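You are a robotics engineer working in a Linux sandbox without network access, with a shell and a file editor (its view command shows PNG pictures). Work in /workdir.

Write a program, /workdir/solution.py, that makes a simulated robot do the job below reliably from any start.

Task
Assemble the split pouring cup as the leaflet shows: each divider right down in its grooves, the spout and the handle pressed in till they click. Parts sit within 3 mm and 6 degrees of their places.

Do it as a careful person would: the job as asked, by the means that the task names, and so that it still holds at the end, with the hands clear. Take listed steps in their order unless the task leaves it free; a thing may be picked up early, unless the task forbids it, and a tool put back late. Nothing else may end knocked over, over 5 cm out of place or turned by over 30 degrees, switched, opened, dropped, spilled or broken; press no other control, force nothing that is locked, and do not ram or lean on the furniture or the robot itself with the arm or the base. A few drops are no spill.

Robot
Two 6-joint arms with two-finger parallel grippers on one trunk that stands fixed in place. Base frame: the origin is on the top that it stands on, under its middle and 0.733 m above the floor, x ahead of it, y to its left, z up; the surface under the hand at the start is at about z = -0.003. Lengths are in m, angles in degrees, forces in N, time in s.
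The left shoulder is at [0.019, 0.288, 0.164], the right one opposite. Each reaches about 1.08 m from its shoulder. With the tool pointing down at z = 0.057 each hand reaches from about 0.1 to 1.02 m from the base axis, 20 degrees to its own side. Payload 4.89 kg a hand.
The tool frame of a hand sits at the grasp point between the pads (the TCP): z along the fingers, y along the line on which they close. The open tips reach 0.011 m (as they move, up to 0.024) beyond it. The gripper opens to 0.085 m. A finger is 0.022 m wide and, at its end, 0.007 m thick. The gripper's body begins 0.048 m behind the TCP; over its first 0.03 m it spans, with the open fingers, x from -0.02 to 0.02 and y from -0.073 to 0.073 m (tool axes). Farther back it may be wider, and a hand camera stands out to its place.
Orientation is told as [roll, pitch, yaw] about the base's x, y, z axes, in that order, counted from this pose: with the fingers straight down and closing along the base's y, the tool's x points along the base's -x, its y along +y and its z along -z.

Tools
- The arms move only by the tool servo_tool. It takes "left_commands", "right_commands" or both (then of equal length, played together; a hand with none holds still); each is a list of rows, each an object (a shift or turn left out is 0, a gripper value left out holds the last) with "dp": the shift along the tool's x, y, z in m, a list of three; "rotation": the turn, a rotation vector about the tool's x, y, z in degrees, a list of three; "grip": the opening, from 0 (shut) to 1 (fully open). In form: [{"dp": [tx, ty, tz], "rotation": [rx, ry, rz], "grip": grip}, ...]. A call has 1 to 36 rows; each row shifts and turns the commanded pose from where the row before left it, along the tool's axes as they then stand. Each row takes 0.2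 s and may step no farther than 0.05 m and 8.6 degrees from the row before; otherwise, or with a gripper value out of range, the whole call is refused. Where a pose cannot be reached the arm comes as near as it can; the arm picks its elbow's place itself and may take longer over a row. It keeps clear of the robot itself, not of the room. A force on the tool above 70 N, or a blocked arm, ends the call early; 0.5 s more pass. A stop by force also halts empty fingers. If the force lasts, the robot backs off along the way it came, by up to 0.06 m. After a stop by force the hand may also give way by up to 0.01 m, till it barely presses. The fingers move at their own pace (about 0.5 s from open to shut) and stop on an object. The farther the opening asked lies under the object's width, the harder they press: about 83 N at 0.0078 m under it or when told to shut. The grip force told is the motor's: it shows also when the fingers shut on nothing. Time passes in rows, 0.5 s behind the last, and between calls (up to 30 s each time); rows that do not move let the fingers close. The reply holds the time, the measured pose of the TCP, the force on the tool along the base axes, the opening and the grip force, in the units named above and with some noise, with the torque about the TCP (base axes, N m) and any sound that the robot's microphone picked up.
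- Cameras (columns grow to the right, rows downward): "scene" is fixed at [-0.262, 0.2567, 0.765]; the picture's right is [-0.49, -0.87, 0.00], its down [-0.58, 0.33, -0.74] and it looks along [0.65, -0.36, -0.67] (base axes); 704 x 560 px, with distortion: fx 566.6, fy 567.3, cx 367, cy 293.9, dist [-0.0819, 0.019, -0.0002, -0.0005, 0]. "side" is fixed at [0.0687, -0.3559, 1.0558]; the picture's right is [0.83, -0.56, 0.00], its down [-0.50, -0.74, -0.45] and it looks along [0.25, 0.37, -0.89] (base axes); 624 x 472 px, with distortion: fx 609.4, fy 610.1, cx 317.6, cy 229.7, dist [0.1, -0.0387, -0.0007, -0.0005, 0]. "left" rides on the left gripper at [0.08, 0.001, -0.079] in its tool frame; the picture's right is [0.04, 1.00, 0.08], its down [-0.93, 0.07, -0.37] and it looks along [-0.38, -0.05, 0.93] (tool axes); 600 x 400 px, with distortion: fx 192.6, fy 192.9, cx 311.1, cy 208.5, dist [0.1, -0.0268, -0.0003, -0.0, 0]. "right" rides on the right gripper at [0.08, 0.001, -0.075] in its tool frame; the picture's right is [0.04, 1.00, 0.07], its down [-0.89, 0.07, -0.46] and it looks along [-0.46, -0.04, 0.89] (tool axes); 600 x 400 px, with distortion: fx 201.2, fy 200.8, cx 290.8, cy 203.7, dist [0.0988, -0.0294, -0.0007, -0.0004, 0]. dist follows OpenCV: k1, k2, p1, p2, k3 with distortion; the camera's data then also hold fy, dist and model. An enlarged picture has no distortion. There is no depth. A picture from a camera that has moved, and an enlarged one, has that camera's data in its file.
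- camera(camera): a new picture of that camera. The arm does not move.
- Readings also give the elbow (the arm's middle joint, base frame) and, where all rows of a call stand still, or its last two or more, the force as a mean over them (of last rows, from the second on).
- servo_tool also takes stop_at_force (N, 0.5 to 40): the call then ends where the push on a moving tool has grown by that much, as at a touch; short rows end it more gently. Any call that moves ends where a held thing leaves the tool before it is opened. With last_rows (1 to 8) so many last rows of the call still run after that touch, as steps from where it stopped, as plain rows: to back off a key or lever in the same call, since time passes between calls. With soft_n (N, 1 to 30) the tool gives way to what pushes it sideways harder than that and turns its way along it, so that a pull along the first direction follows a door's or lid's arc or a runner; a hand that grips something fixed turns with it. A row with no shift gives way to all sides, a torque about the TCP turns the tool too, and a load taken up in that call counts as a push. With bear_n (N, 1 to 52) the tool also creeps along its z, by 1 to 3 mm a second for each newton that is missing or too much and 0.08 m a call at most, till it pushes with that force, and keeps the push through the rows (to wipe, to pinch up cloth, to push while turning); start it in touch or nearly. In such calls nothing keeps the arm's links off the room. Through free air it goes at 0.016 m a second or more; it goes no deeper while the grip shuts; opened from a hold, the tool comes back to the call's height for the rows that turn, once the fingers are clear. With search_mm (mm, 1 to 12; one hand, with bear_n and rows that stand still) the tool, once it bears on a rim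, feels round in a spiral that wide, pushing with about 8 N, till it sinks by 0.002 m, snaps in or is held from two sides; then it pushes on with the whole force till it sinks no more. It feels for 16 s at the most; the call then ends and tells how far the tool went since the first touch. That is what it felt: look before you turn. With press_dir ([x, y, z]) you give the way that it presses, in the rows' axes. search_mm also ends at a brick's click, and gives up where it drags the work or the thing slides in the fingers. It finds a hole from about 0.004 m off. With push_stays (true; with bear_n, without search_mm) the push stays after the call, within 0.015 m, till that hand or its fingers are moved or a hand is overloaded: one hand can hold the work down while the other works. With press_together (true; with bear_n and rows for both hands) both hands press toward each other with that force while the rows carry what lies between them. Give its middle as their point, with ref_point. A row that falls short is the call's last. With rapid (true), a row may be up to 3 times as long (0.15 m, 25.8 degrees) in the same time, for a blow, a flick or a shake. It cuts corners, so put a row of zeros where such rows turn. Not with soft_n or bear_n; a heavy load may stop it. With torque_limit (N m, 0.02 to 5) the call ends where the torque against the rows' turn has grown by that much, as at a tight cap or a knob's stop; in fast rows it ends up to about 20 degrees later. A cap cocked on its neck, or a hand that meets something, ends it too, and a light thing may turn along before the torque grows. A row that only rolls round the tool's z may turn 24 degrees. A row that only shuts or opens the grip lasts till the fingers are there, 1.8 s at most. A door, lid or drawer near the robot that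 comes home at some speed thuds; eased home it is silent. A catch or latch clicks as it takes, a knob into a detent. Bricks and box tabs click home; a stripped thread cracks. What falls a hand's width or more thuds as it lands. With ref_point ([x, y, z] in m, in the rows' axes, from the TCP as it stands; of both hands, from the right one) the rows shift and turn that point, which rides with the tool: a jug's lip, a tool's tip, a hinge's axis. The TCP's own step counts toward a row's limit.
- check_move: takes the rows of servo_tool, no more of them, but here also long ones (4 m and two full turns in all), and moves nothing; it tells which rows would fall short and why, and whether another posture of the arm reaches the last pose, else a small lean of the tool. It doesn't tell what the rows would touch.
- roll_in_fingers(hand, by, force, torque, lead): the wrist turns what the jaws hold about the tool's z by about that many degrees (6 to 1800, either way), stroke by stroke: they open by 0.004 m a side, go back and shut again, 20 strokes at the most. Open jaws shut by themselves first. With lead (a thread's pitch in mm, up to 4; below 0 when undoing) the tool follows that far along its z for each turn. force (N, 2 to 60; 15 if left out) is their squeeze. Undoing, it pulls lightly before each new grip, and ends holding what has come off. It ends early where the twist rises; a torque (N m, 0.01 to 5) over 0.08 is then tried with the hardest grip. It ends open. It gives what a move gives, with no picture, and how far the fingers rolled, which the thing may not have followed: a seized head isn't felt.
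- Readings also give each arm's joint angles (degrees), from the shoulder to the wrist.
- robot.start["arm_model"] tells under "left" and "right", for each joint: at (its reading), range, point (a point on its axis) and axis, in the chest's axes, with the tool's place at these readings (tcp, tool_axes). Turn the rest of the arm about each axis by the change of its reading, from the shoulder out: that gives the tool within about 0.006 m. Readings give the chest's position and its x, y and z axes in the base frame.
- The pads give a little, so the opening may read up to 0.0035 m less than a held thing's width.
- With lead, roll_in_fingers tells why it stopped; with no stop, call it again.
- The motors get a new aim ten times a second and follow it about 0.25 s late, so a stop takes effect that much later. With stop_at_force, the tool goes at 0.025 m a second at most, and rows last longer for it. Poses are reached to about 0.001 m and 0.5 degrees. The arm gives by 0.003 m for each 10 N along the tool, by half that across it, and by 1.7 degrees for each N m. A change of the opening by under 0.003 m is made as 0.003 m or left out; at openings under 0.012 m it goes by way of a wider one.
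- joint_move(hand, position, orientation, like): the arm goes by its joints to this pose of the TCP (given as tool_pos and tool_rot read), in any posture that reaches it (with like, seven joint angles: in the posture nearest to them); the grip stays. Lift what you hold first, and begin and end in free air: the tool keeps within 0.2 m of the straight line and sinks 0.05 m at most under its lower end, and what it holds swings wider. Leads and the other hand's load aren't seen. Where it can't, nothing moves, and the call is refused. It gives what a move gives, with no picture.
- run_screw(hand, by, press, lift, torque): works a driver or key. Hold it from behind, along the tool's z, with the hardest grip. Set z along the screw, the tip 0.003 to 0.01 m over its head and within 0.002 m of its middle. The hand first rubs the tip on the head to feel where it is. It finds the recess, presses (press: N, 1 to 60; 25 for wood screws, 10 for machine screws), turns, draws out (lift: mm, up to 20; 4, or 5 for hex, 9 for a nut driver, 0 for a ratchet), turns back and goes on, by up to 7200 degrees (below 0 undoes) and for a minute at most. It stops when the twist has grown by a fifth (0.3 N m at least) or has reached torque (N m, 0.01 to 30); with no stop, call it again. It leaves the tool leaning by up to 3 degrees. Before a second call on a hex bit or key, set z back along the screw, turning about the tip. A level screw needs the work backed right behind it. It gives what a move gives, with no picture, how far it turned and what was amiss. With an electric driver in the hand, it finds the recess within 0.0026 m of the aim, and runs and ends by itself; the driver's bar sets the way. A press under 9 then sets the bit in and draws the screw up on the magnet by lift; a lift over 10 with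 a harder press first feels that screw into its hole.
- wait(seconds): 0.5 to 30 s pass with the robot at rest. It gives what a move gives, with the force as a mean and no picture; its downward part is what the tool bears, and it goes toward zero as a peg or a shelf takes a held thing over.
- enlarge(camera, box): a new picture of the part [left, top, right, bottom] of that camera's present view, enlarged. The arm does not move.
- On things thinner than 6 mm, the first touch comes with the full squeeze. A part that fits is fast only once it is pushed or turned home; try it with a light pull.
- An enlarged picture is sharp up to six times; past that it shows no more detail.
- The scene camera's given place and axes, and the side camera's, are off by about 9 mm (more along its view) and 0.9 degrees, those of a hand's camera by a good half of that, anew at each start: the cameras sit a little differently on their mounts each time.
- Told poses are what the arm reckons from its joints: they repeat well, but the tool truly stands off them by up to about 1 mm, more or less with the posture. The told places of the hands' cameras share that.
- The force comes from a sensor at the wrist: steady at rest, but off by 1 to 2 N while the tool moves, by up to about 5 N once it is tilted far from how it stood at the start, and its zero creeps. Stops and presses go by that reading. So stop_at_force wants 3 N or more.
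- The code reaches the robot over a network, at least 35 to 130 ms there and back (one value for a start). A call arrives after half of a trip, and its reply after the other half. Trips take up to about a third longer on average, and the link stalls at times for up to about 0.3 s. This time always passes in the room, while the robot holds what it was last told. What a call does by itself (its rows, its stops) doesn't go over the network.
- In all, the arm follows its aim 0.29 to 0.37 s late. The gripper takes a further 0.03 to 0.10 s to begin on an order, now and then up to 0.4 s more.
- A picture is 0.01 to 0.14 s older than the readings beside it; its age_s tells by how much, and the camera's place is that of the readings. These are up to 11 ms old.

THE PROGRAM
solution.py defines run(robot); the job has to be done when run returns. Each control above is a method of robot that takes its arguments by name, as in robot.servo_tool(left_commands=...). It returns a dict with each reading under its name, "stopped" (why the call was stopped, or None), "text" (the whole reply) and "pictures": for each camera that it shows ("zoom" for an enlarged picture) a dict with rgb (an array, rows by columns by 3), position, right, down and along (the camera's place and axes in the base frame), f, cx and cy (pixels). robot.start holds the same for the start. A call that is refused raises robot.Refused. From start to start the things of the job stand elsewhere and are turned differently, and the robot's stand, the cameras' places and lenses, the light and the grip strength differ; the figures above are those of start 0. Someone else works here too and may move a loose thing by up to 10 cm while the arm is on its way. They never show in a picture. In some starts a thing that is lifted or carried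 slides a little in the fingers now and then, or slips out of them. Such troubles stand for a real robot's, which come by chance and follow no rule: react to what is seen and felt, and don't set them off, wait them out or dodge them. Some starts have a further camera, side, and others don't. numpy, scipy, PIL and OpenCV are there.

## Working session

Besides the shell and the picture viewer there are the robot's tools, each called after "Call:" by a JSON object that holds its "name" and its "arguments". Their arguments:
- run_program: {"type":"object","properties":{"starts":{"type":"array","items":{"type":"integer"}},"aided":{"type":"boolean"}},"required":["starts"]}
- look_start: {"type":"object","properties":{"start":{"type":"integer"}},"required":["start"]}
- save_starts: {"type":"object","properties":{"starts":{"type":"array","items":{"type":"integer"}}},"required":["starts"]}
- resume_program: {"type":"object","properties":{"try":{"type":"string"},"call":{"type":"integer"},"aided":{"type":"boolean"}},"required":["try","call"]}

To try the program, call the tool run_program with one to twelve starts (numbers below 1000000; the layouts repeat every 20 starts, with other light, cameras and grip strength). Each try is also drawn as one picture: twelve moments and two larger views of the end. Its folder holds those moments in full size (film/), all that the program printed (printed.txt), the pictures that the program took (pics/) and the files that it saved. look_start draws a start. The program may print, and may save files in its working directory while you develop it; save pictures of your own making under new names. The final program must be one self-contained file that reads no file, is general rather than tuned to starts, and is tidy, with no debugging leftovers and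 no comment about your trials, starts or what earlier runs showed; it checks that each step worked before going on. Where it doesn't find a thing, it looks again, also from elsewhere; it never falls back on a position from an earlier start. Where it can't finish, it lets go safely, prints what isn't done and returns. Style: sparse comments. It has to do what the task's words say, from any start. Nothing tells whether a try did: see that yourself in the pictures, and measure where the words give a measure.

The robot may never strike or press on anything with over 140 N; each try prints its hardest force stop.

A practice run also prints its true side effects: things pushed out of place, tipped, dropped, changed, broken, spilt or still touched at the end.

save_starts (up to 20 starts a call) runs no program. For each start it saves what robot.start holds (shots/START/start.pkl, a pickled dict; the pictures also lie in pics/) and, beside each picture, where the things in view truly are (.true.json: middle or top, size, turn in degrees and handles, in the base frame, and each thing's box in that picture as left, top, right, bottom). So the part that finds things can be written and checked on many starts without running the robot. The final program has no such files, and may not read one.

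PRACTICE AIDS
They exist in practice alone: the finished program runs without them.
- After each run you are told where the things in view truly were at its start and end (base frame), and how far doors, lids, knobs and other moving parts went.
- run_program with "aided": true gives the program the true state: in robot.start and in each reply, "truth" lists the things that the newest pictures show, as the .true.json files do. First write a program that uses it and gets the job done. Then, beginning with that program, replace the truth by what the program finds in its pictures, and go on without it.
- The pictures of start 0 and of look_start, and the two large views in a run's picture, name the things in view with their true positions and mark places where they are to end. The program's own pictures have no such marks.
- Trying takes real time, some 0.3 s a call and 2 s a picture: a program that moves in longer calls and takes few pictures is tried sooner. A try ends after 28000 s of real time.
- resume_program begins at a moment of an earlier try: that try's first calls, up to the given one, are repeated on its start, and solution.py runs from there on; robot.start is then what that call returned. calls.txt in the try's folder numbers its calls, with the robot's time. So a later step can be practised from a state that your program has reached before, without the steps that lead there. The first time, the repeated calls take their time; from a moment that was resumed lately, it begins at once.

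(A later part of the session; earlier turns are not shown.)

```bash
cd /workdir && md5sum solution.py final_039.py && sed -n 1400,1436p solution.py && sed -n 1536,1578p solution.py && sed -n 1621,1803p solution.py
```

```text
bbcce30d03768a4176ae0d96ecf7b01c  solution.py
bbcce30d03768a4176ae0d96ecf7b01c  final_039.py
        for _, grasp, lifted in cheapest(plans)[:12]:
            if bench.reachable(grasp.hand, *self.approach(grasp.tool), grasp.tool, lifted):
                return grasp
        return None

    def squeeze(self, hand, grip, by=8):
        hand.grip(grip.width - by)
        if abs(hand.opening - grip.width) > 1.1 + grip.width / 25 or hand.reading("grasp_force") < 10:
            raise Trouble("the grip missed")

    def close_on(self, hand, grip, tool):
        hand.settle(tool @ pose(-RUN_UP * Z))
        if hand.move(tool, step=3, touch=5) and (inv(tool) @ hand.pose)[2, 3] < -2.5:
            raise Trouble("the fingers met something on their way")
        self.squeeze(hand, grip)

    def leader(self, options):
        """(Hand, option) for the best of these (cost, tool poses, ...) that a hand can follow, or None."""
        plans = [(option[0] + self.bench.effort(hand, *option[1][::3], option[1][-1]), hand, option)
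                 for option, hand in itertools.product(cheapest(options)[:200], self.rig.hands)
                 if np.ptp([hand.yaw_and_lean(tool)[0] for tool in option[1]]) < 200]
        for cost, hand, (_, tools, *more) in cheapest(plans)[:20]:
            if cost < 2 * TOO_HARD and self.bench.reachable(hand, self.bench.aloft(tools[0]), *tools):
                return hand, tools, *more
        return None

    def land(self, hand, tool, opening, highest):
        """Comes down on what lies a few mm under the tips at this pose: the displacement to where they touch."""
        self.bench.overview = []
        self.tried.append(tool)
        hand.move(self.bench.aloft(tool), opening=opening)
        hand.settle(self.bench.aloft(tool))
        touched = hand.move(tool, step=4, touch=6) or hand.move(pose(-12 * Z) @ tool, step=1.2, touch=4)
        if not touched or lowest_point(hand.pose, opening) > highest:
            raise Trouble("the finger tips didn't land where they should")
        return pose((height(hand.pose) - height(tool)) * Z)

    def find_grasp(self, kind):
        """Finds such a part and, if need be, rearranges it till it can be gripped: (terrain, grasp)."""
        expected = None
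        for attempt in range(12):
            terrain = Terrain(self.bench, kind, self.bench.find(kind, expected))
            limit = CLEAR * (1.3 if terrain.slope > 25 else 1)
            grasp = self.misses < 2 and self.choose_grasp(terrain, terrain.frame, limit)
            if not grasp:
                expected = next((frame for frame in self.rearrangements(terrain, attempt) if frame is not None), None)
                grasp = expected is None and self.choose_grasp(terrain, terrain.frame, 2 * CLEAR)
            if grasp:
                return terrain, grasp
            self.misses = 0
        raise Lost(f"the {kind.name} can't be gripped where it lies")

    def pick_up(self, kind):
        """Finds such a part and lifts it: (the hand, its grip)."""
        terrain, (hand, grip, tool) = self.find_grasp(kind)
        frame, floor, _ = terrain.found
        self.tried.append(tool)
        self.misses += 1
        hand.move(*self.approach(tool), opening=grip.opening)
        view = hand.look(terrain.points, 10)
        if match_part(view, kind, frame, 3, floor).share(frame, within=2) < 0.25:
            raise (CupMoved if terrain.standing else Trouble)(f"the {kind.name} has moved")
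        self.close_on(hand, grip, tool)
        held = inv(hand.pose) @ frame
        if hand.move(pose(terrain.way_out(tool)) @ tool, step=5, touch=10):
            raise Trouble(f"the {kind.name} sticks")
        self.tried, self.misses, hand.holding = [], 0, Hold(kind, held)
        self.lift(hand)
        return hand, grip

    def lift(self, hand):
        goal = self.bench.aloft(hand.pose, hand.load)
        if height(goal) > height(hand.pose) + 2:
            hand.move(goal, step=GENTLY)

    def carry(self, hand, goal):
        way = [max(self.bench.aloft(tool, hand.load), tool, key=height) for tool in hand.route([goal], GENTLY)[3:-1:3]]
        hand.move(*way, goal, step=GENTLY)

    def present(self, giver):
    def measure_held(self, hand, turning):
        """The other hand views the held part together with the cup, so that its own errors cancel."""
        kind, held = hand.holding
        for turns in ((0,), (0, -25, 25), (0, -50, -25, 25, 50)):
            views = self.bench.watch(self.rig.other(hand), place(hand.pose @ held, kind.corners))
            tips = hand.pose @ pose(18 * Z)
            guesses = [tips @ pose(turn=turn * Y) @ inv(tips) @ hand.pose @ held for turn in turns]
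            frame, shares = locate_part(views, kind, guesses)
            if shares.min() > 0.45:
                hand.holding = Hold(kind, inv(hand.pose) @ frame)
                if not self.bench.refit_cup(views, placed(frame, kind.shape), turning):
                    raise CupMoved("the cup isn't where it was")
                return
        raise Trouble(f"the {kind.name} isn't seen in the hand")

    def rise_over(self, hand, home):
        return (hand.pose - home)[:3, 3] @ self.bench.cup[:3, 2]

    def push_home(self, hand, kind, home):
        """Pushes down step by step till the part clicks or stands firm."""
        start, idle, up = hand.pose, hand.force, self.bench.cup[:3, 2]
        for depth in np.arange(2.5, kind.depth + 20, 2.5):
            rise = self.rise_over(hand, home)
            limit = 57 if not kind.is_divider else 25 if rise > 1.5 else 10
            if self.rig.clicked or rise < -3 or (hand.force - idle) @ up > limit:
                break
            hand.move(pose(-depth * up) @ start, touch=30)
        hand.move(hand.pose)

    def put_in(self, hand):
        bench, kind = self.bench, hand.holding.kind
        _, seat = self.seating(hand, kind, hand.holding.held)

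        def tool(rise, aside=0 * Z):
            return bench.cup @ seat @ pose(rise * Z + aside) @ inv(hand.holding.held)

        for aside in 1.5 * np.array([0 * Y, 0 * Y, Y, -Y, X, -X]):
            self.carry(hand, bench.aloft(tool(kind.depth), hand.load))
            self.measure_held(hand, turning=True)
            hand.move(tool(kind.depth + 24), step=GENTLY)
            hand.settle(tool(kind.depth + 9))
            self.measure_held(hand, turning=False)  # this low, the hand shades the sockets
            hand.settle(tool(kind.depth + 4, aside))
            short = kind.depth - lowest_point(inv(hand.holding.held), hand.opening) if kind.is_divider else 0
            hand.move(tool(short + 3 if short > 1 else -2, aside), step=2.5 if kind.is_divider else 1.5, touch=5)
            if self.rise_over(hand, tool(0)) < kind.depth - 6:
                break
            hand.move(pose(10 * Z) @ hand.pose, step=5)
        else:
            raise Trouble(f"the {kind.name} doesn't go in")
        if short <= 1 and abs(inv(hand.holding.held)[1, 3]) < 6:  # other grips meet the rim or push askew
            self.push_home(hand, kind, tool(0))
        hand.let_go(3.5)
        hand.move(hand.pose @ pose(-10 * Z), step=3)
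        hand.move(hand.pose @ pose(-25 * Z), step=5, opening=hand.opening + 4)
        hand.move(pose(85 * Z) @ hand.pose)

    def press_from_above(self, hand, kind, seat, rise):
        self.bench.rest(self.rig.other(hand))
        home = tool_pose(place(self.bench.cup @ seat, kind.crown) + tip_reach(0) * Z, self.bench.yaw)
        hand.move(pose((rise + 60) * Z) @ home, pose((rise + 10) * Z) @ home, step=GENTLY, opening=0)
        hand.move(pose(-2 * Z) @ home, step=2, touch=5)
        self.push_home(hand, kind, home)
        hand.move(pose(100 * Z) @ hand.pose, step=GENTLY)

    def rise_in_seat(self, hand, kind, seat):
        """How far above its end position the part stands in its seat; None if neither hand sees it there."""
        bench = self.bench
        for watcher in (self.rig.other(hand), hand):
            views = bench.watch(watcher, place(bench.cup @ seat, kind.corners))
            bench.refit_cup(views, placed(bench.cup @ seat, kind.shape), turning=kind.is_divider, least=0.6)
            goal = bench.cup @ seat
            floor = height(bench.cup) - 3 if kind.colour else -np.inf
            frame, shares = locate_part(views, kind, [goal], floor)
            offset = place(inv(goal) @ frame, kind.crown) - kind.crown
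            near = norm(offset[:2]) < (3 if kind.is_divider else 7) and norm(turn_of(inv(goal) @ frame)) < 12
            if near and shares.mean() > 0.35:
                return offset[2]
            bench.rest(watcher)
        return None

    def right_cup(self):
        """Takes the tipped cup by a socket and stands it upright between its blocks."""
        bench = self.bench
        home = pose(place(bench.board, bench.scale * CUP_HEIGHT * Z), heading(bench.cup[:3, 0]) * Z)
        _, hand, grip = cheapest((bench.effort(hand, bench.cup @ grip.tool), hand, grip)
                                 for hand in self.rig.hands for grip in grips_at([SOCKET_PINCH], bench.scale))[0]
        bench.rest(self.rig.other(hand))
        hand.move(*self.approach(bench.cup @ grip.tool), opening=grip.opening)
        self.close_on(hand, grip, bench.cup @ grip.tool)
        hand.move(pose(25 * Z) @ hand.pose, pose(25 * Z) @ home @ grip.tool, step=3, touch=15)
        hand.move(pose(-4 * Z) @ home @ grip.tool, step=1.5, touch=5)
        hand.let_go(10)
        hand.move(pose(120 * Z) @ hand.pose, step=10)
        if not bench.refit_cup(bench.watch(self.rig.other(hand), home[None, :3, 3]), [], False, home):
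            raise CupMoved("the cup isn't where it was put")

    def set_down(self, hand):
        """Lays what the hand holds on the free board in front of the cup."""
        bench = self.bench
        bench.rest(self.rig.other(hand))
        tool = tool_pose((0, 0, 0), bench.yaw)
        tool = bench.aloft(pose(place(bench.board, -130 * X) - place(tool, hand.load.mean(0))) @ tool, hand.load)
        drop = place(tool, hand.load)[:, 2].min() - height(bench.board)
        self.carry(hand, tool)
        hand.move(pose(-(drop + 8) * Z) @ tool, step=4, touch=4)
        hand.let_go(20)
        self.lift(hand)

    def clear_hands(self):
        """Leaves both hands empty and out of the way."""
        for hand in self.rig.hands:
            if not hand.holding or hand.opening < 1 or hand.reading("grasp_force") < 5:
                hand.let_go(6)
                hand.move(hand.pose @ pose(-RUN_UP * Z), step=10, leeway=RUN_UP)
        for hand in sorted(self.rig.hands, key=lambda hand: bool(hand.holding)):
            self.lift(hand)
            if hand.holding:
                self.set_down(hand)
            self.bench.rest(hand)

    def recover(self, trouble):
        if sum(len(hand.snags) for hand in self.rig.hands) > 3:
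            raise Lost("the arms keep meeting something")
        self.clear_hands()
        self.bench.overview = []
        if isinstance(trouble, CupMoved):
            self.bench.survey_cup()

    def install(self, kind, seat):
        self.seat, self.sequels = seat, {}
        hand, trouble, presses, rightings = None, None, 0, 0
        for _ in range(20):
            try:
                if trouble:
                    self.recover(trouble)
                    trouble = None
                rise = self.rise_in_seat(hand, kind, seat) if hand else None
                click_due = not (kind.is_divider or self.rig.clicked)
                if tilt(self.bench.cup) > 1.5 and rightings < 3:
                    rightings += 1
                    self.right_cup()
                elif rise is None:
                    hand, presses, self.rig.clicked = None, 0, False
                    hand, grip = self.pick_up(kind)
                    if grip not in kind.grips:
                        hand = self.hand_over(hand)
                    self.put_in(hand)
                elif rise > 2 or (click_due and presses < 2):
                    self.rig.clicked = False
                    self.press_from_above(hand, kind, seat, rise)
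                    presses += 1
                else:
                    if click_due:
                        print(f"The {kind.name} is pressed down, but no click was heard.")
                    self.bench.seated.append((kind, seat))
                    return
            except (Trouble, self.rig.robot.Refused) as new:
                trouble = new
                print(f"{kind.name}: {trouble}")
        raise Lost(f"the {kind.name} didn't stay in its place")

    def withdraw(self):
        for _ in range(3):
            try:
                return self.clear_hands()
            except (Trouble, self.rig.robot.Refused) as trouble:
                print(f"While withdrawing: {trouble}")


def run(robot):
    job = Job(robot)
    bench = job.bench
    try:
        bench.survey_cup()
        for kind, seat in leaflet_steps(bench.scale):
            job.install(kind, seat)
        print("The cup is assembled.")
    except (Trouble, Lost, robot.Refused) as trouble:
        undone = [kind.name for kind, _ in leaflet_steps(1)[len(bench.seated):]]
        print(f"Stopped: {trouble}. Not in place: {', '.join(undone)}.")
    if bench.cup is not None:
        job.withdraw()
```

```bash
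cd /workdir && sed -n 335,420p runs/039_start175/calls.txt | tr '\n' ';'; echo; sed -n 874,945p solution.py; ls runs/039_start175/pics | grep png | tail -45 | tr '\n' ' '; cat runs/039_start175/pics/422_zoom.json
```

```text
335 482.8 s check_move;336 485.5 s servo_tool;337 485.6 s enlarge;338 485.8 s check_move;339 487.9 s servo_tool;340 488.0 s enlarge;341 489.4 s servo_tool;342 491.1 s servo_tool;343 492.8 s servo_tool;344 493.9 s servo_tool;345 494.1 s check_move;346 495.4 s servo_tool;347 495.6 s enlarge;348 495.7 s check_move;349 497.9 s servo_tool;350 498.0 s enlarge;351 499.4 s servo_tool;352 501.2 s servo_tool;353 505.3 s servo_tool;354 506.4 s servo_tool;355 507.5 s servo_tool;356 508.7 s servo_tool;357 509.8 s servo_tool;358 511.0 s servo_tool;359 512.1 s servo_tool;360 513.2 s servo_tool;361 514.4 s servo_tool;362 515.9 s servo_tool;363 517.6 s servo_tool;364 519.5 s servo_tool;365 520.9 s servo_tool;366 521.0 s check_move;367 522.3 s servo_tool;368 522.5 s enlarge;369 522.6 s check_move;370 524.8 s servo_tool;371 524.9 s enlarge;372 526.2 s servo_tool;373 530.7 s servo_tool;374 530.8 s check_move;375 533.9 s servo_tool;376 534.1 s enlarge;377 536.0 s servo_tool;378 536.2 s enlarge;379 537.9 s check_move;380 540.8 s servo_tool;381 540.9 s enlarge;382 542.1 s servo_tool;383 546.4 s servo_tool;384 548.0 s servo_tool;385 549.3 s servo_tool;386 551.2 s servo_tool;387 552.5 s servo_tool;388 554.5 s servo_tool;389 555.6 s servo_tool;390 558.8 s servo_tool;391 560.1 s servo_tool;392 563.2 s servo_tool;393 563.4 s enlarge;394 563.5 s enlarge;395 565.3 s servo_tool;396 565.4 s enlarge;397 565.6 s enlarge;398 567.3 s servo_tool;399 567.5 s enlarge;400 567.6 s enlarge;401 570.7 s servo_tool;402 570.9 s check_move;403 572.8 s servo_tool;404 572.9 s enlarge;405 574.9 s servo_tool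;406 575.0 s enlarge;407 579.6 s servo_tool;408 579.8 s check_move;409 579.9 s check_move;410 583.3 s servo_tool;411 583.4 s enlarge;412 584.6 s servo_tool;413 588.9 s servo_tool;414 590.7 s servo_tool;415 592.7 s servo_tool;416 594.4 s servo_tool;417 597.0 s servo_tool;418 597.1 s check_move;419 600.2 s servo_tool;420 600.4 s enlarge;
def rows_along(route):
    steps = [inv(a) @ b for a, b in zip(route, route[1:])]
    return [{"dp": (step[:3, 3] / 1000).tolist(), "rotation": turn_of(step).tolist()} for step in steps]


class Rig:
    def __init__(self, robot):
        self.robot, self.readings, self.clicked = robot, robot.wait(seconds=0.5), False
        self.hands = Hand(self, "left", 1), Hand(self, "right", -1)

    def other(self, hand):
        return self.hands[hand is self.hands[0]]

    def servo(self, **arguments):
        self.readings = self.robot.servo_tool(**arguments)
        self.clicked |= any(sound in str(self.readings.get("heard")) for sound in ("snap", "click"))
        return self.readings["stopped"]

    @staticmethod
    def routes(goals, step):
        routes = {hand: hand.route(way, step) for hand, way in goals.items()}
        count = max(len(route) for route in routes.values()) + 1
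        return {hand: route + route[-1:] * (count - len(route)) for hand, route in routes.items()}, count

    def can_move(self, goals):
        routes, count = self.routes(goals, 45)
        if any(hand.obstructed(route[2:]) for hand, route in routes.items()):
            return False
        picks = np.linspace(0, count - 1, min(count, 37)).round().astype(int)
        reply = self.robot.check_move(**{f"{hand.name}_commands": rows_along([route[i] for i in picks])
                                         for hand, route in routes.items()})
        return "fall short" not in reply["text"]

    def follow(self, goals, step, opening, touch):
        routes, count = self.routes(goals, step)
        for first in range(0, count - 1, 36):
            arguments = {"stop_at_force": touch} if touch else {}
            for hand, route in routes.items():
                leg = route[first:first + 37]
                arguments[f"{hand.name}_commands"] = rows = rows_along(leg)
                if opening is not None:
                    rows[0]["grip"] = float(np.clip(opening / 85, 0, 1))
            stopped = self.servo(**arguments)
            for hand, route in routes.items():
                hand.aim = route[first:first + 37][-1]
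            shortfall = max(hand.shortfall for hand in routes)
            if stopped or shortfall > 4:
                for hand in routes:
                    hand.aim = hand.told
                    if f"{hand.name} hand" in str(stopped) and "blocked" in stopped and "other arm" not in stopped:
                        hand.snags.append(hand.posture(hand.told).wrist[-1])
                return stopped, shortfall
        return None, 0

    def move(self, goals, step=45, opening=None, touch=None, leeway=0):
        """Takes each hand through its goals. With touch it feels its way, and tells whether it met that force."""
        stopped, shortfall = self.follow(goals, step, opening, touch)
        if not stopped and 0 < shortfall < 40:
            stopped, shortfall = self.follow({hand: way[-1:] for hand, way in goals.items()}, step, None, touch)
        if stopped and touch and "force" in stopped:
            return True
        if stopped or shortfall > leeway:
            raise Trouble(stopped or "an arm fell short of its aim")
        return False
# ---------------------------------------------------------------- the bench
# The board's frame lies on the board under the cup, with x toward the leaflet.

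BOARD_FRONT, BOARD_BACK, BOARD_SIDE = -189.5, 133, 408
LEAFLET_SIDE, LEAFLET_SLOPE, WALL_BEHIND_BOARD = 240, 1.45, 195
WRIST_OVER_CUP, TOO_HARD = 100, 500


243_zoom.png 245_zoom.png 248_zoom.png 261_zoom.png 264_zoom.png 274_zoom.png 277_zoom.png 294_zoom.png 297_zoom.png 303_zoom.png 305_zoom.png 308_zoom.png 321_zoom.png 324_zoom.png 330_zoom.png 333_zoom.png 353_zoom.png 356_zoom.png 363_zoom.png 365_zoom.png 370_zoom.png 379_zoom.png 382_zoom.png 390_zoom.png 393_zoom.png 412_zoom.png 415_zoom.png 420_zoom.png 422_zoom.png 425_zoom.png 438_zoom.png 439_zoom.png 441_zoom.png 442_zoom.png 444_zoom.png 445_zoom.png 449_zoom.png 451_zoom.png 457_zoom.png 466_zoom.png 469_zoom.png 475_zoom.png 479_zoom.png 497_zoom.png 500_zoom.png {"position": [0.1938, 0.4127, 0.24], "right": [0.2679, 0.9633, 0.0182], "down": [0.8552, -0.2465, 0.4558], "along": [0.4436, -0.1066, -0.8899], "f": 507.9, "cx": 522.2, "cy": 266.1, "age_s": 0.021}
```

```bash
cd /workdir && python3 - <<'E'
from PIL import Image
ims=[Image.open(f'runs/039_start175/pics/{n}_zoom.png').convert('RGB') for n in (420,422,425,449,451,457)]
W,H=480,400
o=Image.new('RGB',(3*W,2*H))
for i,m in enumerate(ims):
    m.thumbnail((W,H)); o.paste(m,((i%3)*W,(i//3)*H))
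o.save('/tmp/miss175.png')
E
ls; ls shots | tr '\n' ' '; ls runs/039_start175/film; sed -n 308,321p solution.py
```

```text
__pycache__
ba1.py
base.py
cal9.npy
cm.py
ed.py
edge.py
evalcup.py
ex1.py
ex2.py
ex3.py
ex4.py
ex5.py
ex6.py
ex7.py
final_030.py
final_039.py
fits.pkl
fitshape.py
geo.py
hm.py
hole.py
jut.py
jut2.py
last.py
lf.py
lg.sh
lq.sh
m1.py
m2.py
m3.py
meet.py
mk.sh
mkdrop.py
mkfinal.py
mont.py
off.py
old_p5.py
old_p6.py
old_p6b.py
old_p6c.py
pics
rec.py
room.py
room2.py
routes.py
runs
shots
show.py
showcup.py
sing.py
slim
solution.py
src
src_030
start0
t1.py
t10.py
t11.py
t12.py
t13.py
t14.py
t15.py
t16.py
t2.py
t3.py
t4.py
t5.py
t6.py
t7.py
t8.py
t9.py
tl.py
v
wr.py
wr2.py
0 1 10 11 12 13 14 15 16 17 18 19 2 3 4 5 6 7 8 9 00_0s.png
01_23s.png
02_67s.png
03_92s.png
04_120s.png
05_154s.png
06_219s.png
07_271s.png
08_337s.png
09_419s.png
10_580s.png
11_653s.png


def leaflet_steps(scale):
    """The parts in the leaflet's order, each with its seat in the cup's frame."""
    steps = []
    for kind, grooves in ((divider("wide", scale, 94.3, YELLOW), (0,)),
                          (divider("medium", scale, 87.4, BLUE), (-1, 1)),
                          (divider("narrow", scale, 67.4, RED), (-2, 2))):
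        steps += [(kind, pose(scale * (groove * GROOVE_PITCH * X - CUP_DEPTH * Z), 90 * Z)) for groove in grooves]
    return steps + [(kind, pose(scale * (side * SOCKET_HOLE * Y - SOCKET_DROP * Z), side * 90 * Z))
                    for kind, side in ((spout(scale), -1), (handle(scale), 1))]


# ---------------------------------------------------------------- pictures
```

View /tmp/miss175.png

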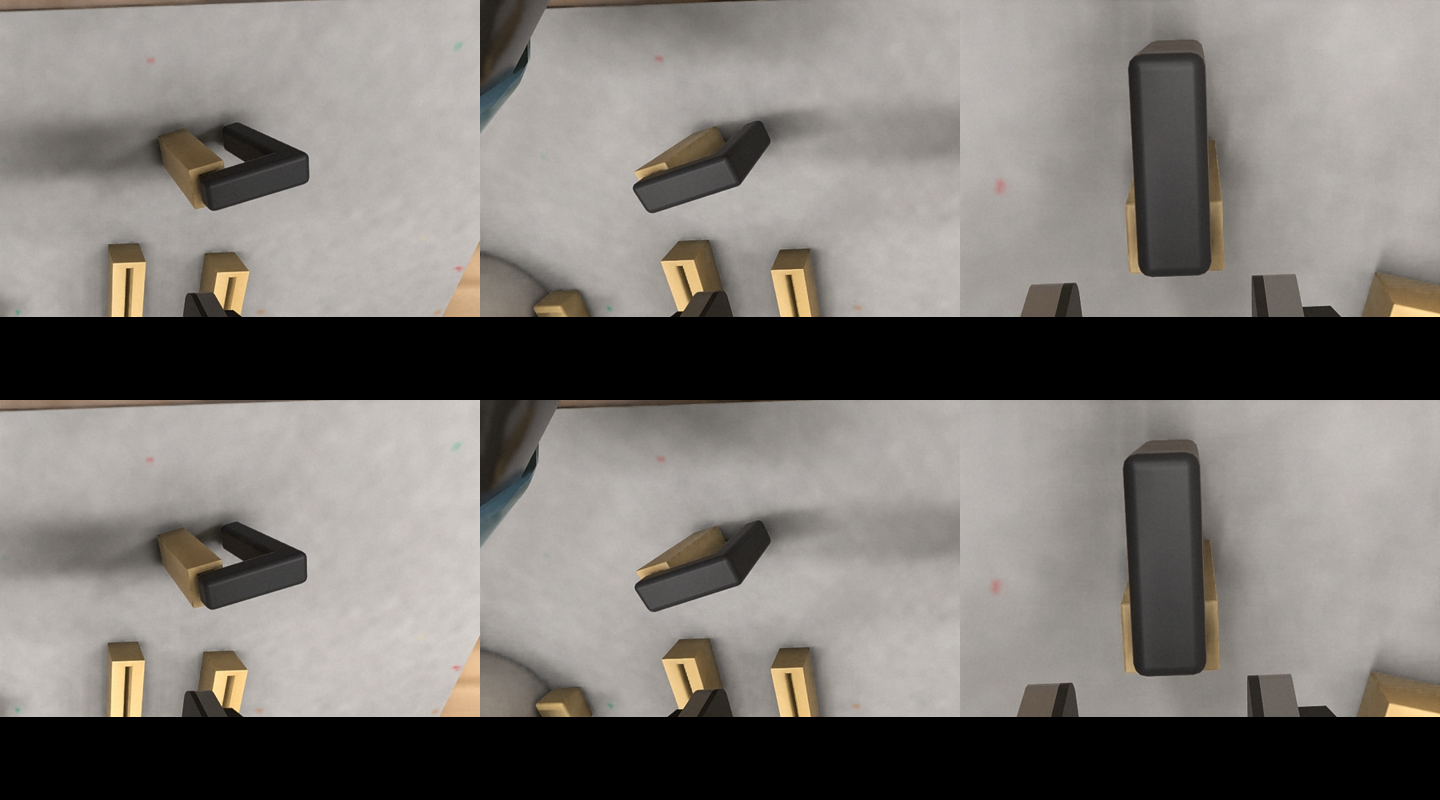

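```bash
cd /workdir && md5sum solution.py final_039.py && cat > solution.py <<'E'
def run(robot):
    print(robot.start["text"])
    print(robot.wait(seconds=1)["text"])
E
sed -n 836,849p final_039.py; sed -n 298,308p final_039.py
```

```text
bbcce30d03768a4176ae0d96ecf7b01c  solution.py
bbcce30d03768a4176ae0d96ecf7b01c  final_039.py
        self.aim = self.told

    def grip(self, opening):
        if self.rig.servo(**{f"{self.name}_commands": [{"grip": float(np.clip(opening / 85, 0, 1))}, {}, {}]}):
            self.aim = self.told

    def let_go(self, by):
        """Opens by about so much, and farther while the fingers still squeeze."""
        start, self.holding = self.opening, None
        for more in (0, 1.5, 3.5, 7, 12):
            self.grip(start + by + more)
            if self.reading("grasp_force") < 1.5 and self.opening > min(start + 1, 84):
                break

def handle(scale):
    shape = [peg(5.75), rounded_box((-5.35, 39.6), (-7.45, 7.45), (0, 12)),
             rounded_box((28.6, 39.6), (-7.45, 7.45), (-54.85, 12))]
    pinches = [Pinch((10, 0, 6.5), Y, -Z, 14.9, (4.5,), (-15, 0, 15))]
    spares = [Pinch((34.1, 0, z), across, Z, width, (5, 2), range(-135, 136, 15))
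              for across, width in ((X, 11), (Y, 14.9)) for z in (-30, -46)]
    return Kind("handle", scale, shape, None, pinches, spares, PEG_LENGTH, (2, 0, 12))


SOCKET_PINCH = Pinch((0, SOCKET_END - 3, -10), X, -Z, 2 * HANDLE_SOCKET, (6,), (0,))
```

Call:
{"name": "resume_program", "arguments": {"try": "039_start175", "call": 384}}

```text
start 175: the program ran to its end; ended at 550 s after 1 calls; force stops 0; side effects: split board is still touched; picture: runs/040_start175/film.png
truly, at the start (base frame, m): wide divider middle [0.25, -0.151, 0.056], turned -104.0 degrees; medium divider middle [0.343, 0.235, 0.056], turned -104.0 degrees; medium divider middle [0.235, -0.216, 0.056], turned -104.0 degrees; narrow divider middle [0.266, -0.085, 0.056], turned -104.0 degrees; narrow divider middle [0.359, 0.301, 0.056], turned -104.0 degrees; cup spout middle [0.154, -0.095, 0.044], turned -144.0 degrees; cup handle middle [0.237, 0.308, 0.048], turned -179.0 degrees; split cup leaflet middle [0.53, 0.022, 0.123], turned -104.0 degrees; split pouring cup middle [0.305, 0.076, 0.045], turned 166.0 degrees; split cup work board middle [0.277, 0.083, 0.03], turned -104.0 degrees
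truly, at the end (base frame, m): wide divider middle [0.305, 0.075, 0.056], turned 166.0 degrees; medium divider middle [0.29, 0.079, 0.056], turned 166.0 degrees; medium divider middle [0.321, 0.072, 0.056], turned 166.0 degrees; narrow divider middle [0.275, 0.083, 0.056], turned 166.0 degrees; narrow divider middle [0.336, 0.068, 0.056], turned 166.0 degrees; cup spout middle [0.289, 0.006, 0.079], turned 166.0 degrees; cup handle middle [0.237, 0.308, 0.048], turned -179.0 degrees; split pouring cup middle [0.305, 0.076, 0.045], turned 166.0 degrees; split cup work board middle [0.277, 0.083, 0.03], turned -104.0 degrees; split cup leaflet middle [0.531, 0.021, 0.123], turned -103.0 degrees
time_s: 548.0
left_tool_pos: [0.2377, 0.2985, 0.0949]
left_tool_rot: [0.4, 11.9, -88.3]
left_force: [-4.0, -1.3, 0.7]
left_mean force: [-2.96, -1.3, 0.18]
left_wrist_torque: [0.15, -0.1, -0.02]
left_gripper_width: 0.0204
left_grasp_force: 79.0
left_joint angles: [11.1, -34.8, 0.0, 151.7, 114.6, 101.7, -77.0]
left_elbow: [-0.179, 0.46, 0.513]
right_tool_pos: [0.414, -0.3491, 0.583]
right_tool_rot: [0.1, 0.0, 46.6]
right_force: [-0.2, 0.3, 0.7]
right_mean force: [-0.11, 0.24, 0.51]
right_wrist_torque: [-0.04, -0.04, 0.01]
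right_gripper_width: 0.0851
right_grasp_force: 0.0
right_joint angles: [-10.5, -9.8, 0.0, 61.6, 51.7, 90.0, -57.1]
right_elbow: [-0.0099, -0.4001, 0.5832]
left joints allow a turn about the tool's z of: [90.0, -250.0]
chest position: [0.0, 0.0001, 0.164]
chest axes: [[1.0, 0.0, 0.0], [0.0, 1.0, 0.0], [0.0, 0.0, 1.0]]
time_s: 549.6
left_tool_pos: [0.2377, 0.2985, 0.0949]
left_tool_rot: [0.4, 11.9, -88.4]
left_force: [-4.7, -1.5, 1.0]
left_mean force: [-3.44, -1.34, 0.4]
left_wrist_torque: [0.15, -0.24, -0.06]
left_gripper_width: 0.0204
left_grasp_force: 79.5
left_joint angles: [11.1, -34.8, 0.0, 151.7, 114.6, 101.7, -77.1]
left_elbow: [-0.179, 0.46, 0.513]
right_tool_pos: [0.414, -0.3491, 0.583]
right_tool_rot: [0.1, 0.0, 46.6]
right_force: [-0.3, 0.2, 0.5]
right_mean force: [-0.1, 0.19, 0.49]
right_wrist_torque: [-0.04, -0.07, 0.01]
right_gripper_width: 0.0851
right_grasp_force: 0.1
right_joint angles: [-10.5, -9.8, 0.0, 61.6, 51.7, 90.0, -57.1]
right_elbow: [-0.0099, -0.4001, 0.5832]
chest position: [0.0, 0.0001, 0.164]
chest axes: [[1.0, 0.0, 0.0], [0.0, 1.0, 0.0], [0.0, 0.0, 1.0]]
```

```bash
cd /workdir && cp final_039.py solution.py && md5sum solution.py
```

```text
bbcce30d03768a4176ae0d96ecf7b01c  solution.py
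```

```bash
cd /workdir && md5sum final_039.py && cat > solution.py <<'E'
def run(robot):
    print(robot.start["stopped"])
    print(robot.start["text"])
    robot.wait(seconds=0.5)
E
```

```text
bbcce30d03768a4176ae0d96ecf7b01c  final_039.py
```

Call:
{"name": "resume_program", "arguments": {"try": "039_start175", "call": 444}}

```text
start 175: the program ran to its end; ended at 630 s after 1 calls; force stops 1, the hardest at 73 N; side effects: the hand isn't clear of split handle; picture: runs/041_start175/film.png
truly, at the start (base frame, m): wide divider middle [0.25, -0.151, 0.056], turned -104.0 degrees; medium divider middle [0.343, 0.235, 0.056], turned -104.0 degrees; medium divider middle [0.235, -0.216, 0.056], turned -104.0 degrees; narrow divider middle [0.266, -0.085, 0.056], turned -104.0 degrees; narrow divider middle [0.359, 0.301, 0.056], turned -104.0 degrees; cup spout middle [0.154, -0.095, 0.044], turned -144.0 degrees; cup handle middle [0.237, 0.308, 0.048], turned -179.0 degrees; split cup leaflet middle [0.53, 0.022, 0.123], turned -104.0 degrees; split pouring cup middle [0.305, 0.076, 0.045], turned 166.0 degrees; split cup work board middle [0.277, 0.083, 0.03], turned -104.0 degrees
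truly, at the end (base frame, m): wide divider middle [0.305, 0.075, 0.056], turned 166.0 degrees; medium divider middle [0.289, 0.079, 0.056], turned 166.0 degrees; medium divider middle [0.321, 0.072, 0.056], turned 166.0 degrees; narrow divider middle [0.274, 0.083, 0.056], turned 166.0 degrees; narrow divider middle [0.336, 0.068, 0.056], turned 166.0 degrees; cup spout middle [0.288, 0.006, 0.079], turned 166.0 degrees; cup handle middle [0.323, 0.15, 0.058], turned 166.0 degrees; split pouring cup middle [0.305, 0.076, 0.045], turned 166.0 degrees; split cup work board middle [0.276, 0.083, 0.03], turned -103.0 degrees; split cup leaflet middle [0.531, 0.021, 0.123], turned -103.0 degrees
None
time_s: 628.8
left_tool_pos: [0.3205, 0.137, 0.1071]
left_tool_rot: [0.2, 14.4, -103.5]
left_force: [-2.0, -0.7, -0.3]
left_mean force: [-1.88, -0.62, -0.57]
left_wrist_torque: [0.1, -0.27, -0.09]
left_gripper_width: 0.0193
left_grasp_force: 0.2
left_joint angles: [35.7, -1.7, 0.0, 129.1, 122.0, 103.4, -67.3]
left_elbow: [0.046, 0.422, 0.589]
right_tool_pos: [0.3577, -0.0642, 0.2391]
right_tool_rot: [0.0, -14.8, 98.7]
right_force: [0.0, -0.4, 0.4]
right_mean force: [-0.05, -0.27, 0.46]
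right_wrist_torque: [0.03, -0.03, 0.0]
right_gripper_width: 0.0851
right_grasp_force: 0.0
right_joint angles: [25.5, -9.4, 0.0, 116.9, 111.9, 75.9, -72.7]
right_elbow: [-0.0059, -0.4441, 0.5832]
left joints allow a turn about the tool's z of: [100.0, -240.0]
chest position: [0.0, 0.0001, 0.164]
chest axes: [[1.0, 0.0, 0.0], [0.0, 1.0, 0.0], [0.0, 0.0, 1.0]]
stops so far: 1, the hardest at 73 N
```

```bash
cd /workdir && cp final_039.py solution.py && md5sum solution.py runs/039_start175/solution.py
```

```text
bbcce30d03768a4176ae0d96ecf7b01c  solution.py
bbcce30d03768a4176ae0d96ecf7b01c  runs/039_start175/solution.py
```

```bash
cd /workdir && cat > solution.py <<'E'
def run(robot):
    print(robot.start["stopped"])
    print(robot.start["text"])
    robot.wait(seconds=0.5)
E
```

```text
(no output)
```

Call:
{"name": "resume_program", "arguments": {"try": "039_start175", "call": 443}}

```text
start 175: the program ran to its end; ended at 629 s after 1 calls; force stops 1, the hardest at 73 N; side effects: split cup is still touched; split handle is still touched; picture: runs/042_start175/film.png
truly, at the start (base frame, m): wide divider middle [0.25, -0.151, 0.056], turned -104.0 degrees; medium divider middle [0.343, 0.235, 0.056], turned -104.0 degrees; medium divider middle [0.235, -0.216, 0.056], turned -104.0 degrees; narrow divider middle [0.266, -0.085, 0.056], turned -104.0 degrees; narrow divider middle [0.359, 0.301, 0.056], turned -104.0 degrees; cup spout middle [0.154, -0.095, 0.044], turned -144.0 degrees; cup handle middle [0.237, 0.308, 0.048], turned -179.0 degrees; split cup leaflet middle [0.53, 0.022, 0.123], turned -104.0 degrees; split pouring cup middle [0.305, 0.076, 0.045], turned 166.0 degrees; split cup work board middle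 [0.277, 0.083, 0.03], turned -104.0 degrees
truly, at the end (base frame, m): wide divider middle [0.305, 0.075, 0.056], turned 166.0 degrees; medium divider middle [0.289, 0.079, 0.056], turned 166.0 degrees; medium divider middle [0.321, 0.072, 0.056], turned 166.0 degrees; narrow divider middle [0.274, 0.083, 0.056], turned 166.0 degrees; narrow divider middle [0.335, 0.068, 0.056], turned 166.0 degrees; cup spout middle [0.288, 0.006, 0.079], turned 167.0 degrees; cup handle middle [0.323, 0.15, 0.058], turned 166.0 degrees; split pouring cup middle [0.305, 0.076, 0.045], turned 166.0 degrees; split cup work board middle [0.276, 0.083, 0.03], turned -103.0 degrees; split cup leaflet middle [0.531, 0.021, 0.123], turned -103.0 degrees
None
time_s: 627.5
left_tool_pos: [0.3203, 0.1379, 0.1061]
left_tool_rot: [0.2, 14.4, -103.5]
left_force: [-1.7, -0.8, -2.5]
left_wrist_torque: [0.26, -0.28, -0.06]
left_gripper_width: 0.0157
left_grasp_force: 59.9
left_joint angles: [35.6, -1.7, 0.0, 129.3, 122.2, 103.4, -67.4]
left_elbow: [0.045, 0.4221, 0.5888]
right_tool_pos: [0.3577, -0.0641, 0.2389]
right_tool_rot: [0.0, -14.8, 98.7]
right_force: [-0.1, -0.3, 0.6]
right_wrist_torque: [0.01, -0.05, 0.0]
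right_gripper_width: 0.0851
right_grasp_force: 0.1
right_joint angles: [25.5, -9.4, 0.0, 116.9, 111.9, 75.9, -72.7]
right_elbow: [-0.006, -0.444, 0.5829]
left joints allow a turn about the tool's z of: [100.0, -240.0]
chest position: [0.0, 0.0001, 0.164]
chest axes: [[1.0, 0.0, 0.0], [0.0, 1.0, 0.0], [0.0, 0.0, 1.0]]
stops so far: 1, the hardest at 73 N
```

Call:
{"name": "resume_program", "arguments": {"try": "039_start175", "call": 441}}

```text
start 175: the program ran to its end; ended at 624 s after 1 calls; force stops 1, the hardest at 73 N; side effects: split handle is still touched; picture: runs/043_start175/film.png
truly, at the start (base frame, m): wide divider middle [0.25, -0.151, 0.056], turned -104.0 degrees; medium divider middle [0.343, 0.235, 0.056], turned -104.0 degrees; medium divider middle [0.235, -0.216, 0.056], turned -104.0 degrees; narrow divider middle [0.266, -0.085, 0.056], turned -104.0 degrees; narrow divider middle [0.359, 0.301, 0.056], turned -104.0 degrees; cup spout middle [0.154, -0.095, 0.044], turned -144.0 degrees; cup handle middle [0.237, 0.308, 0.048], turned -179.0 degrees; split cup leaflet middle [0.53, 0.022, 0.123], turned -104.0 degrees; split pouring cup middle [0.305, 0.076, 0.045], turned 166.0 degrees; split cup work board middle [0.277, 0.083, 0.03], turned -104.0 degrees
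truly, at the end (base frame, m): wide divider middle [0.305, 0.075, 0.056], turned 166.0 degrees; medium divider middle [0.289, 0.079, 0.056], turned 166.0 degrees; medium divider middle [0.321, 0.071, 0.056], turned 166.0 degrees; narrow divider middle [0.274, 0.083, 0.056], turned 166.0 degrees; narrow divider middle [0.336, 0.068, 0.056], turned 166.0 degrees; cup spout middle [0.288, 0.006, 0.079], turned 166.0 degrees; cup handle middle [0.322, 0.146, 0.074], turned 167.0 degrees; split pouring cup middle [0.305, 0.075, 0.045], turned 166.0 degrees; split cup work board middle [0.276, 0.083, 0.03], turned -103.0 degrees; split cup leaflet middle [0.531, 0.021, 0.123], turned -103.0 degrees
None
time_s: 623.1
left_tool_pos: [0.3208, 0.1376, 0.1271]
left_tool_rot: [0.5, 14.0, -103.2]
left_force: [-2.5, 5.2, 25.2]
left_wrist_torque: [0.15, 0.0, -0.09]
left_gripper_width: 0.0157
left_grasp_force: 59.5
left_joint angles: [35.4, -4.0, 0.0, 127.7, 118.8, 103.1, -67.3]
left_elbow: [0.032, 0.4311, 0.5878]
right_tool_pos: [0.3578, -0.0639, 0.2387]
right_tool_rot: [0.0, -14.8, 98.7]
right_force: [0.0, -0.3, 0.8]
right_wrist_torque: [0.02, -0.03, 0.0]
right_gripper_width: 0.0851
right_grasp_force: 0.1
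right_joint angles: [25.5, -9.4, 0.0, 116.9, 112.0, 75.9, -72.7]
right_elbow: [-0.005, -0.443, 0.5829]
left joints allow a turn about the tool's z of: [100.0, -240.0]
chest position: [0.0, 0.0001, 0.164]
chest axes: [[1.0, 0.0, 0.0003], [0.0, 1.0, 0.0001], [-0.0003, -0.0001, 1.0]]
stops so far: 1, the hardest at 73 N
```

```bash
cd /workdir && cp final_039.py solution.py && md5sum solution.py runs/039_start175/solution.py
```

```text
bbcce30d03768a4176ae0d96ecf7b01c  solution.py
bbcce30d03768a4176ae0d96ecf7b01c  runs/039_start175/solution.py
```

```bash
cd /workdir && cat > solution.py <<'E'
def run(robot):
    print(robot.start["stopped"])
    print("\n".join(l for l in robot.start["text"].splitlines() if not l.startswith(("right", "chest"))))
    robot.wait(seconds=0.5)
E
```

```text
(no output)
```

Call:
{"name": "resume_program", "arguments": {"try": "039_start175", "call": 386}}

```text
start 175: the program ran to its end; ended at 552 s after 1 calls; force stops 0; side effects: none; picture: runs/044_start175/film.png
truly, at the start (base frame, m): wide divider middle [0.25, -0.151, 0.056], turned -104.0 degrees; medium divider middle [0.343, 0.235, 0.056], turned -104.0 degrees; medium divider middle [0.235, -0.216, 0.056], turned -104.0 degrees; narrow divider middle [0.266, -0.085, 0.056], turned -104.0 degrees; narrow divider middle [0.359, 0.301, 0.056], turned -104.0 degrees; cup spout middle [0.154, -0.095, 0.044], turned -144.0 degrees; cup handle middle [0.237, 0.308, 0.048], turned -179.0 degrees; split cup leaflet middle [0.53, 0.022, 0.123], turned -104.0 degrees; split pouring cup middle [0.305, 0.076, 0.045], turned 166.0 degrees; split cup work board middle [0.277, 0.083, 0.03], turned -104.0 degrees
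truly, at the end (base frame, m): wide divider middle [0.305, 0.075, 0.056], turned 166.0 degrees; medium divider middle [0.29, 0.079, 0.056], turned 166.0 degrees; medium divider middle [0.321, 0.072, 0.056], turned 166.0 degrees; narrow divider middle [0.275, 0.083, 0.056], turned 166.0 degrees; narrow divider middle [0.336, 0.068, 0.056], turned 166.0 degrees; cup spout middle [0.289, 0.006, 0.079], turned 166.0 degrees; cup handle middle [0.237, 0.308, 0.048], turned -179.0 degrees; split pouring cup middle [0.305, 0.076, 0.045], turned 166.0 degrees; split cup work board middle [0.277, 0.083, 0.03], turned -104.0 degrees; split cup leaflet middle [0.531, 0.021, 0.123], turned -103.0 degrees
None
time_s: 551.2
left_tool_pos: [0.2371, 0.2881, 0.1435]
left_tool_rot: [0.4, 11.9, -88.3]
left_force: [-1.6, -0.4, 0.0]
left_wrist_torque: [0.05, -0.22, -0.06]
left_gripper_width: 0.0263
left_grasp_force: 0.1
left_joint angles: [13.9, -37.6, 0.0, 144.7, 104.3, 101.6, -74.2]
left_elbow: [-0.194, 0.4751, 0.5008]
left joints allow a turn about the tool's z of: [100.0, -250.0]
```

Call:
{"name": "resume_program", "arguments": {"try": "039_start175", "call": 389}}

```text
start 175: the program ran to its end; ended at 557 s after 1 calls; force stops 0; side effects: none; picture: runs/045_start175/film.png
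truly, at the start (base frame, m): wide divider middle [0.25, -0.151, 0.056], turned -104.0 degrees; medium divider middle [0.343, 0.235, 0.056], turned -104.0 degrees; medium divider middle [0.235, -0.216, 0.056], turned -104.0 degrees; narrow divider middle [0.266, -0.085, 0.056], turned -104.0 degrees; narrow divider middle [0.359, 0.301, 0.056], turned -104.0 degrees; cup spout middle [0.154, -0.095, 0.044], turned -144.0 degrees; cup handle middle [0.237, 0.308, 0.048], turned -179.0 degrees; split cup leaflet middle [0.53, 0.022, 0.123], turned -104.0 degrees; split pouring cup middle [0.305, 0.076, 0.045], turned 166.0 degrees; split cup work board middle [0.277, 0.083, 0.03], turned -104.0 degrees
truly, at the end (base frame, m): wide divider middle [0.305, 0.075, 0.056], turned 166.0 degrees; medium divider middle [0.29, 0.079, 0.056], turned 166.0 degrees; medium divider middle [0.321, 0.072, 0.056], turned 166.0 degrees; narrow divider middle [0.275, 0.083, 0.056], turned 166.0 degrees; narrow divider middle [0.336, 0.068, 0.056], turned 166.0 degrees; cup spout middle [0.289, 0.006, 0.079], turned 166.0 degrees; cup handle middle [0.237, 0.308, 0.048], turned -179.0 degrees; split pouring cup middle [0.305, 0.076, 0.045], turned 166.0 degrees; split cup work board middle [0.277, 0.083, 0.03], turned -104.0 degrees; split cup leaflet middle [0.531, 0.021, 0.123], turned -103.0 degrees
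None
time_s: 555.6
left_tool_pos: [0.237, 0.2882, 0.1487]
left_tool_rot: [0.4, 11.9, -88.3]
left_force: [-1.4, -1.0, 0.2]
left_wrist_torque: [0.13, -0.19, -0.05]
left_gripper_width: 0.0263
left_grasp_force: 0.1
left_joint angles: [13.9, -38.0, 0.0, 144.1, 103.2, 101.6, -74.2]
left_elbow: [-0.196, 0.4761, 0.4988]
left joints allow a turn about the tool's z of: [100.0, -250.0]
```

```bash
cd /workdir && cp final_039.py solution.py && md5sum solution.py runs/039_start175/solution.py
```

```text
bbcce30d03768a4176ae0d96ecf7b01c  solution.py
bbcce30d03768a4176ae0d96ecf7b01c  runs/039_start175/solution.py
```

```bash
cd /workdir && cat > solution.py <<'E'
def run(robot):
    print(robot.start["stopped"])
    print("\n".join(l for l in robot.start["text"].splitlines() if not l.startswith(("right", "chest"))))
    robot.wait(seconds=0.5)
E
```

```text
(no output)
```

Call:
{"name": "resume_program", "arguments": {"try": "039_start175", "call": 414}}

```text
start 175: the program ran to its end; ended at 592 s after 1 calls; force stops 1, the hardest at 73 N; side effects: split handle is still touched; picture: runs/046_start175/film.png
truly, at the start (base frame, m): wide divider middle [0.25, -0.151, 0.056], turned -104.0 degrees; medium divider middle [0.343, 0.235, 0.056], turned -104.0 degrees; medium divider middle [0.235, -0.216, 0.056], turned -104.0 degrees; narrow divider middle [0.266, -0.085, 0.056], turned -104.0 degrees; narrow divider middle [0.359, 0.301, 0.056], turned -104.0 degrees; cup spout middle [0.154, -0.095, 0.044], turned -144.0 degrees; cup handle middle [0.237, 0.308, 0.048], turned -179.0 degrees; split cup leaflet middle [0.53, 0.022, 0.123], turned -104.0 degrees; split pouring cup middle [0.305, 0.076, 0.045], turned 166.0 degrees;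 split cup work board middle [0.277, 0.083, 0.03], turned -104.0 degrees
truly, at the end (base frame, m): wide divider middle [0.305, 0.075, 0.056], turned 167.0 degrees; medium divider middle [0.289, 0.079, 0.056], turned 167.0 degrees; medium divider middle [0.321, 0.072, 0.056], turned 167.0 degrees; narrow divider middle [0.274, 0.083, 0.056], turned 167.0 degrees; narrow divider middle [0.335, 0.068, 0.056], turned 167.0 degrees; cup spout middle [0.288, 0.006, 0.079], turned 167.0 degrees; cup handle middle [0.236, 0.308, 0.048], turned -178.0 degrees; split pouring cup middle [0.305, 0.076, 0.045], turned 167.0 degrees; split cup work board middle [0.276, 0.083, 0.03], turned -103.0 degrees; split cup leaflet middle [0.531, 0.021, 0.123], turned -103.0 degrees
stopped in row 3 (left hand): the force on the tool passed its limit at 73 N (the readings are from after the stop); the commanded pose is now the measured one
time_s: 590.7
left_tool_pos: [0.2372, 0.2983, 0.0964]
left_tool_rot: [0.4, 11.9, -88.1]
left_force: [-3.5, -1.2, 3.0]
left_mean force: [-3.24, -1.11, 1.43]
left_wrist_torque: [0.2, -0.26, -0.08]
left_gripper_width: 0.0157
left_grasp_force: 59.6
left_joint angles: [11.2, -35.0, 0.0, 151.5, 114.1, 101.7, -76.7]
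left_elbow: [-0.18, 0.461, 0.512]
left joints allow a turn about the tool's z of: [90.0, -250.0]
stops so far: 1, the hardest at 73 N
stopped in row 3 (left hand): the force on the tool passed its limit at 73 N (the readings are from after the stop); the commanded pose is now the measured one
```

```bash
cd /workdir && cp final_039.py solution.py && md5sum solution.py runs/039_start175/solution.py
```

```text
bbcce30d03768a4176ae0d96ecf7b01c  solution.py
bbcce30d03768a4176ae0d96ecf7b01c  runs/039_start175/solution.py
```

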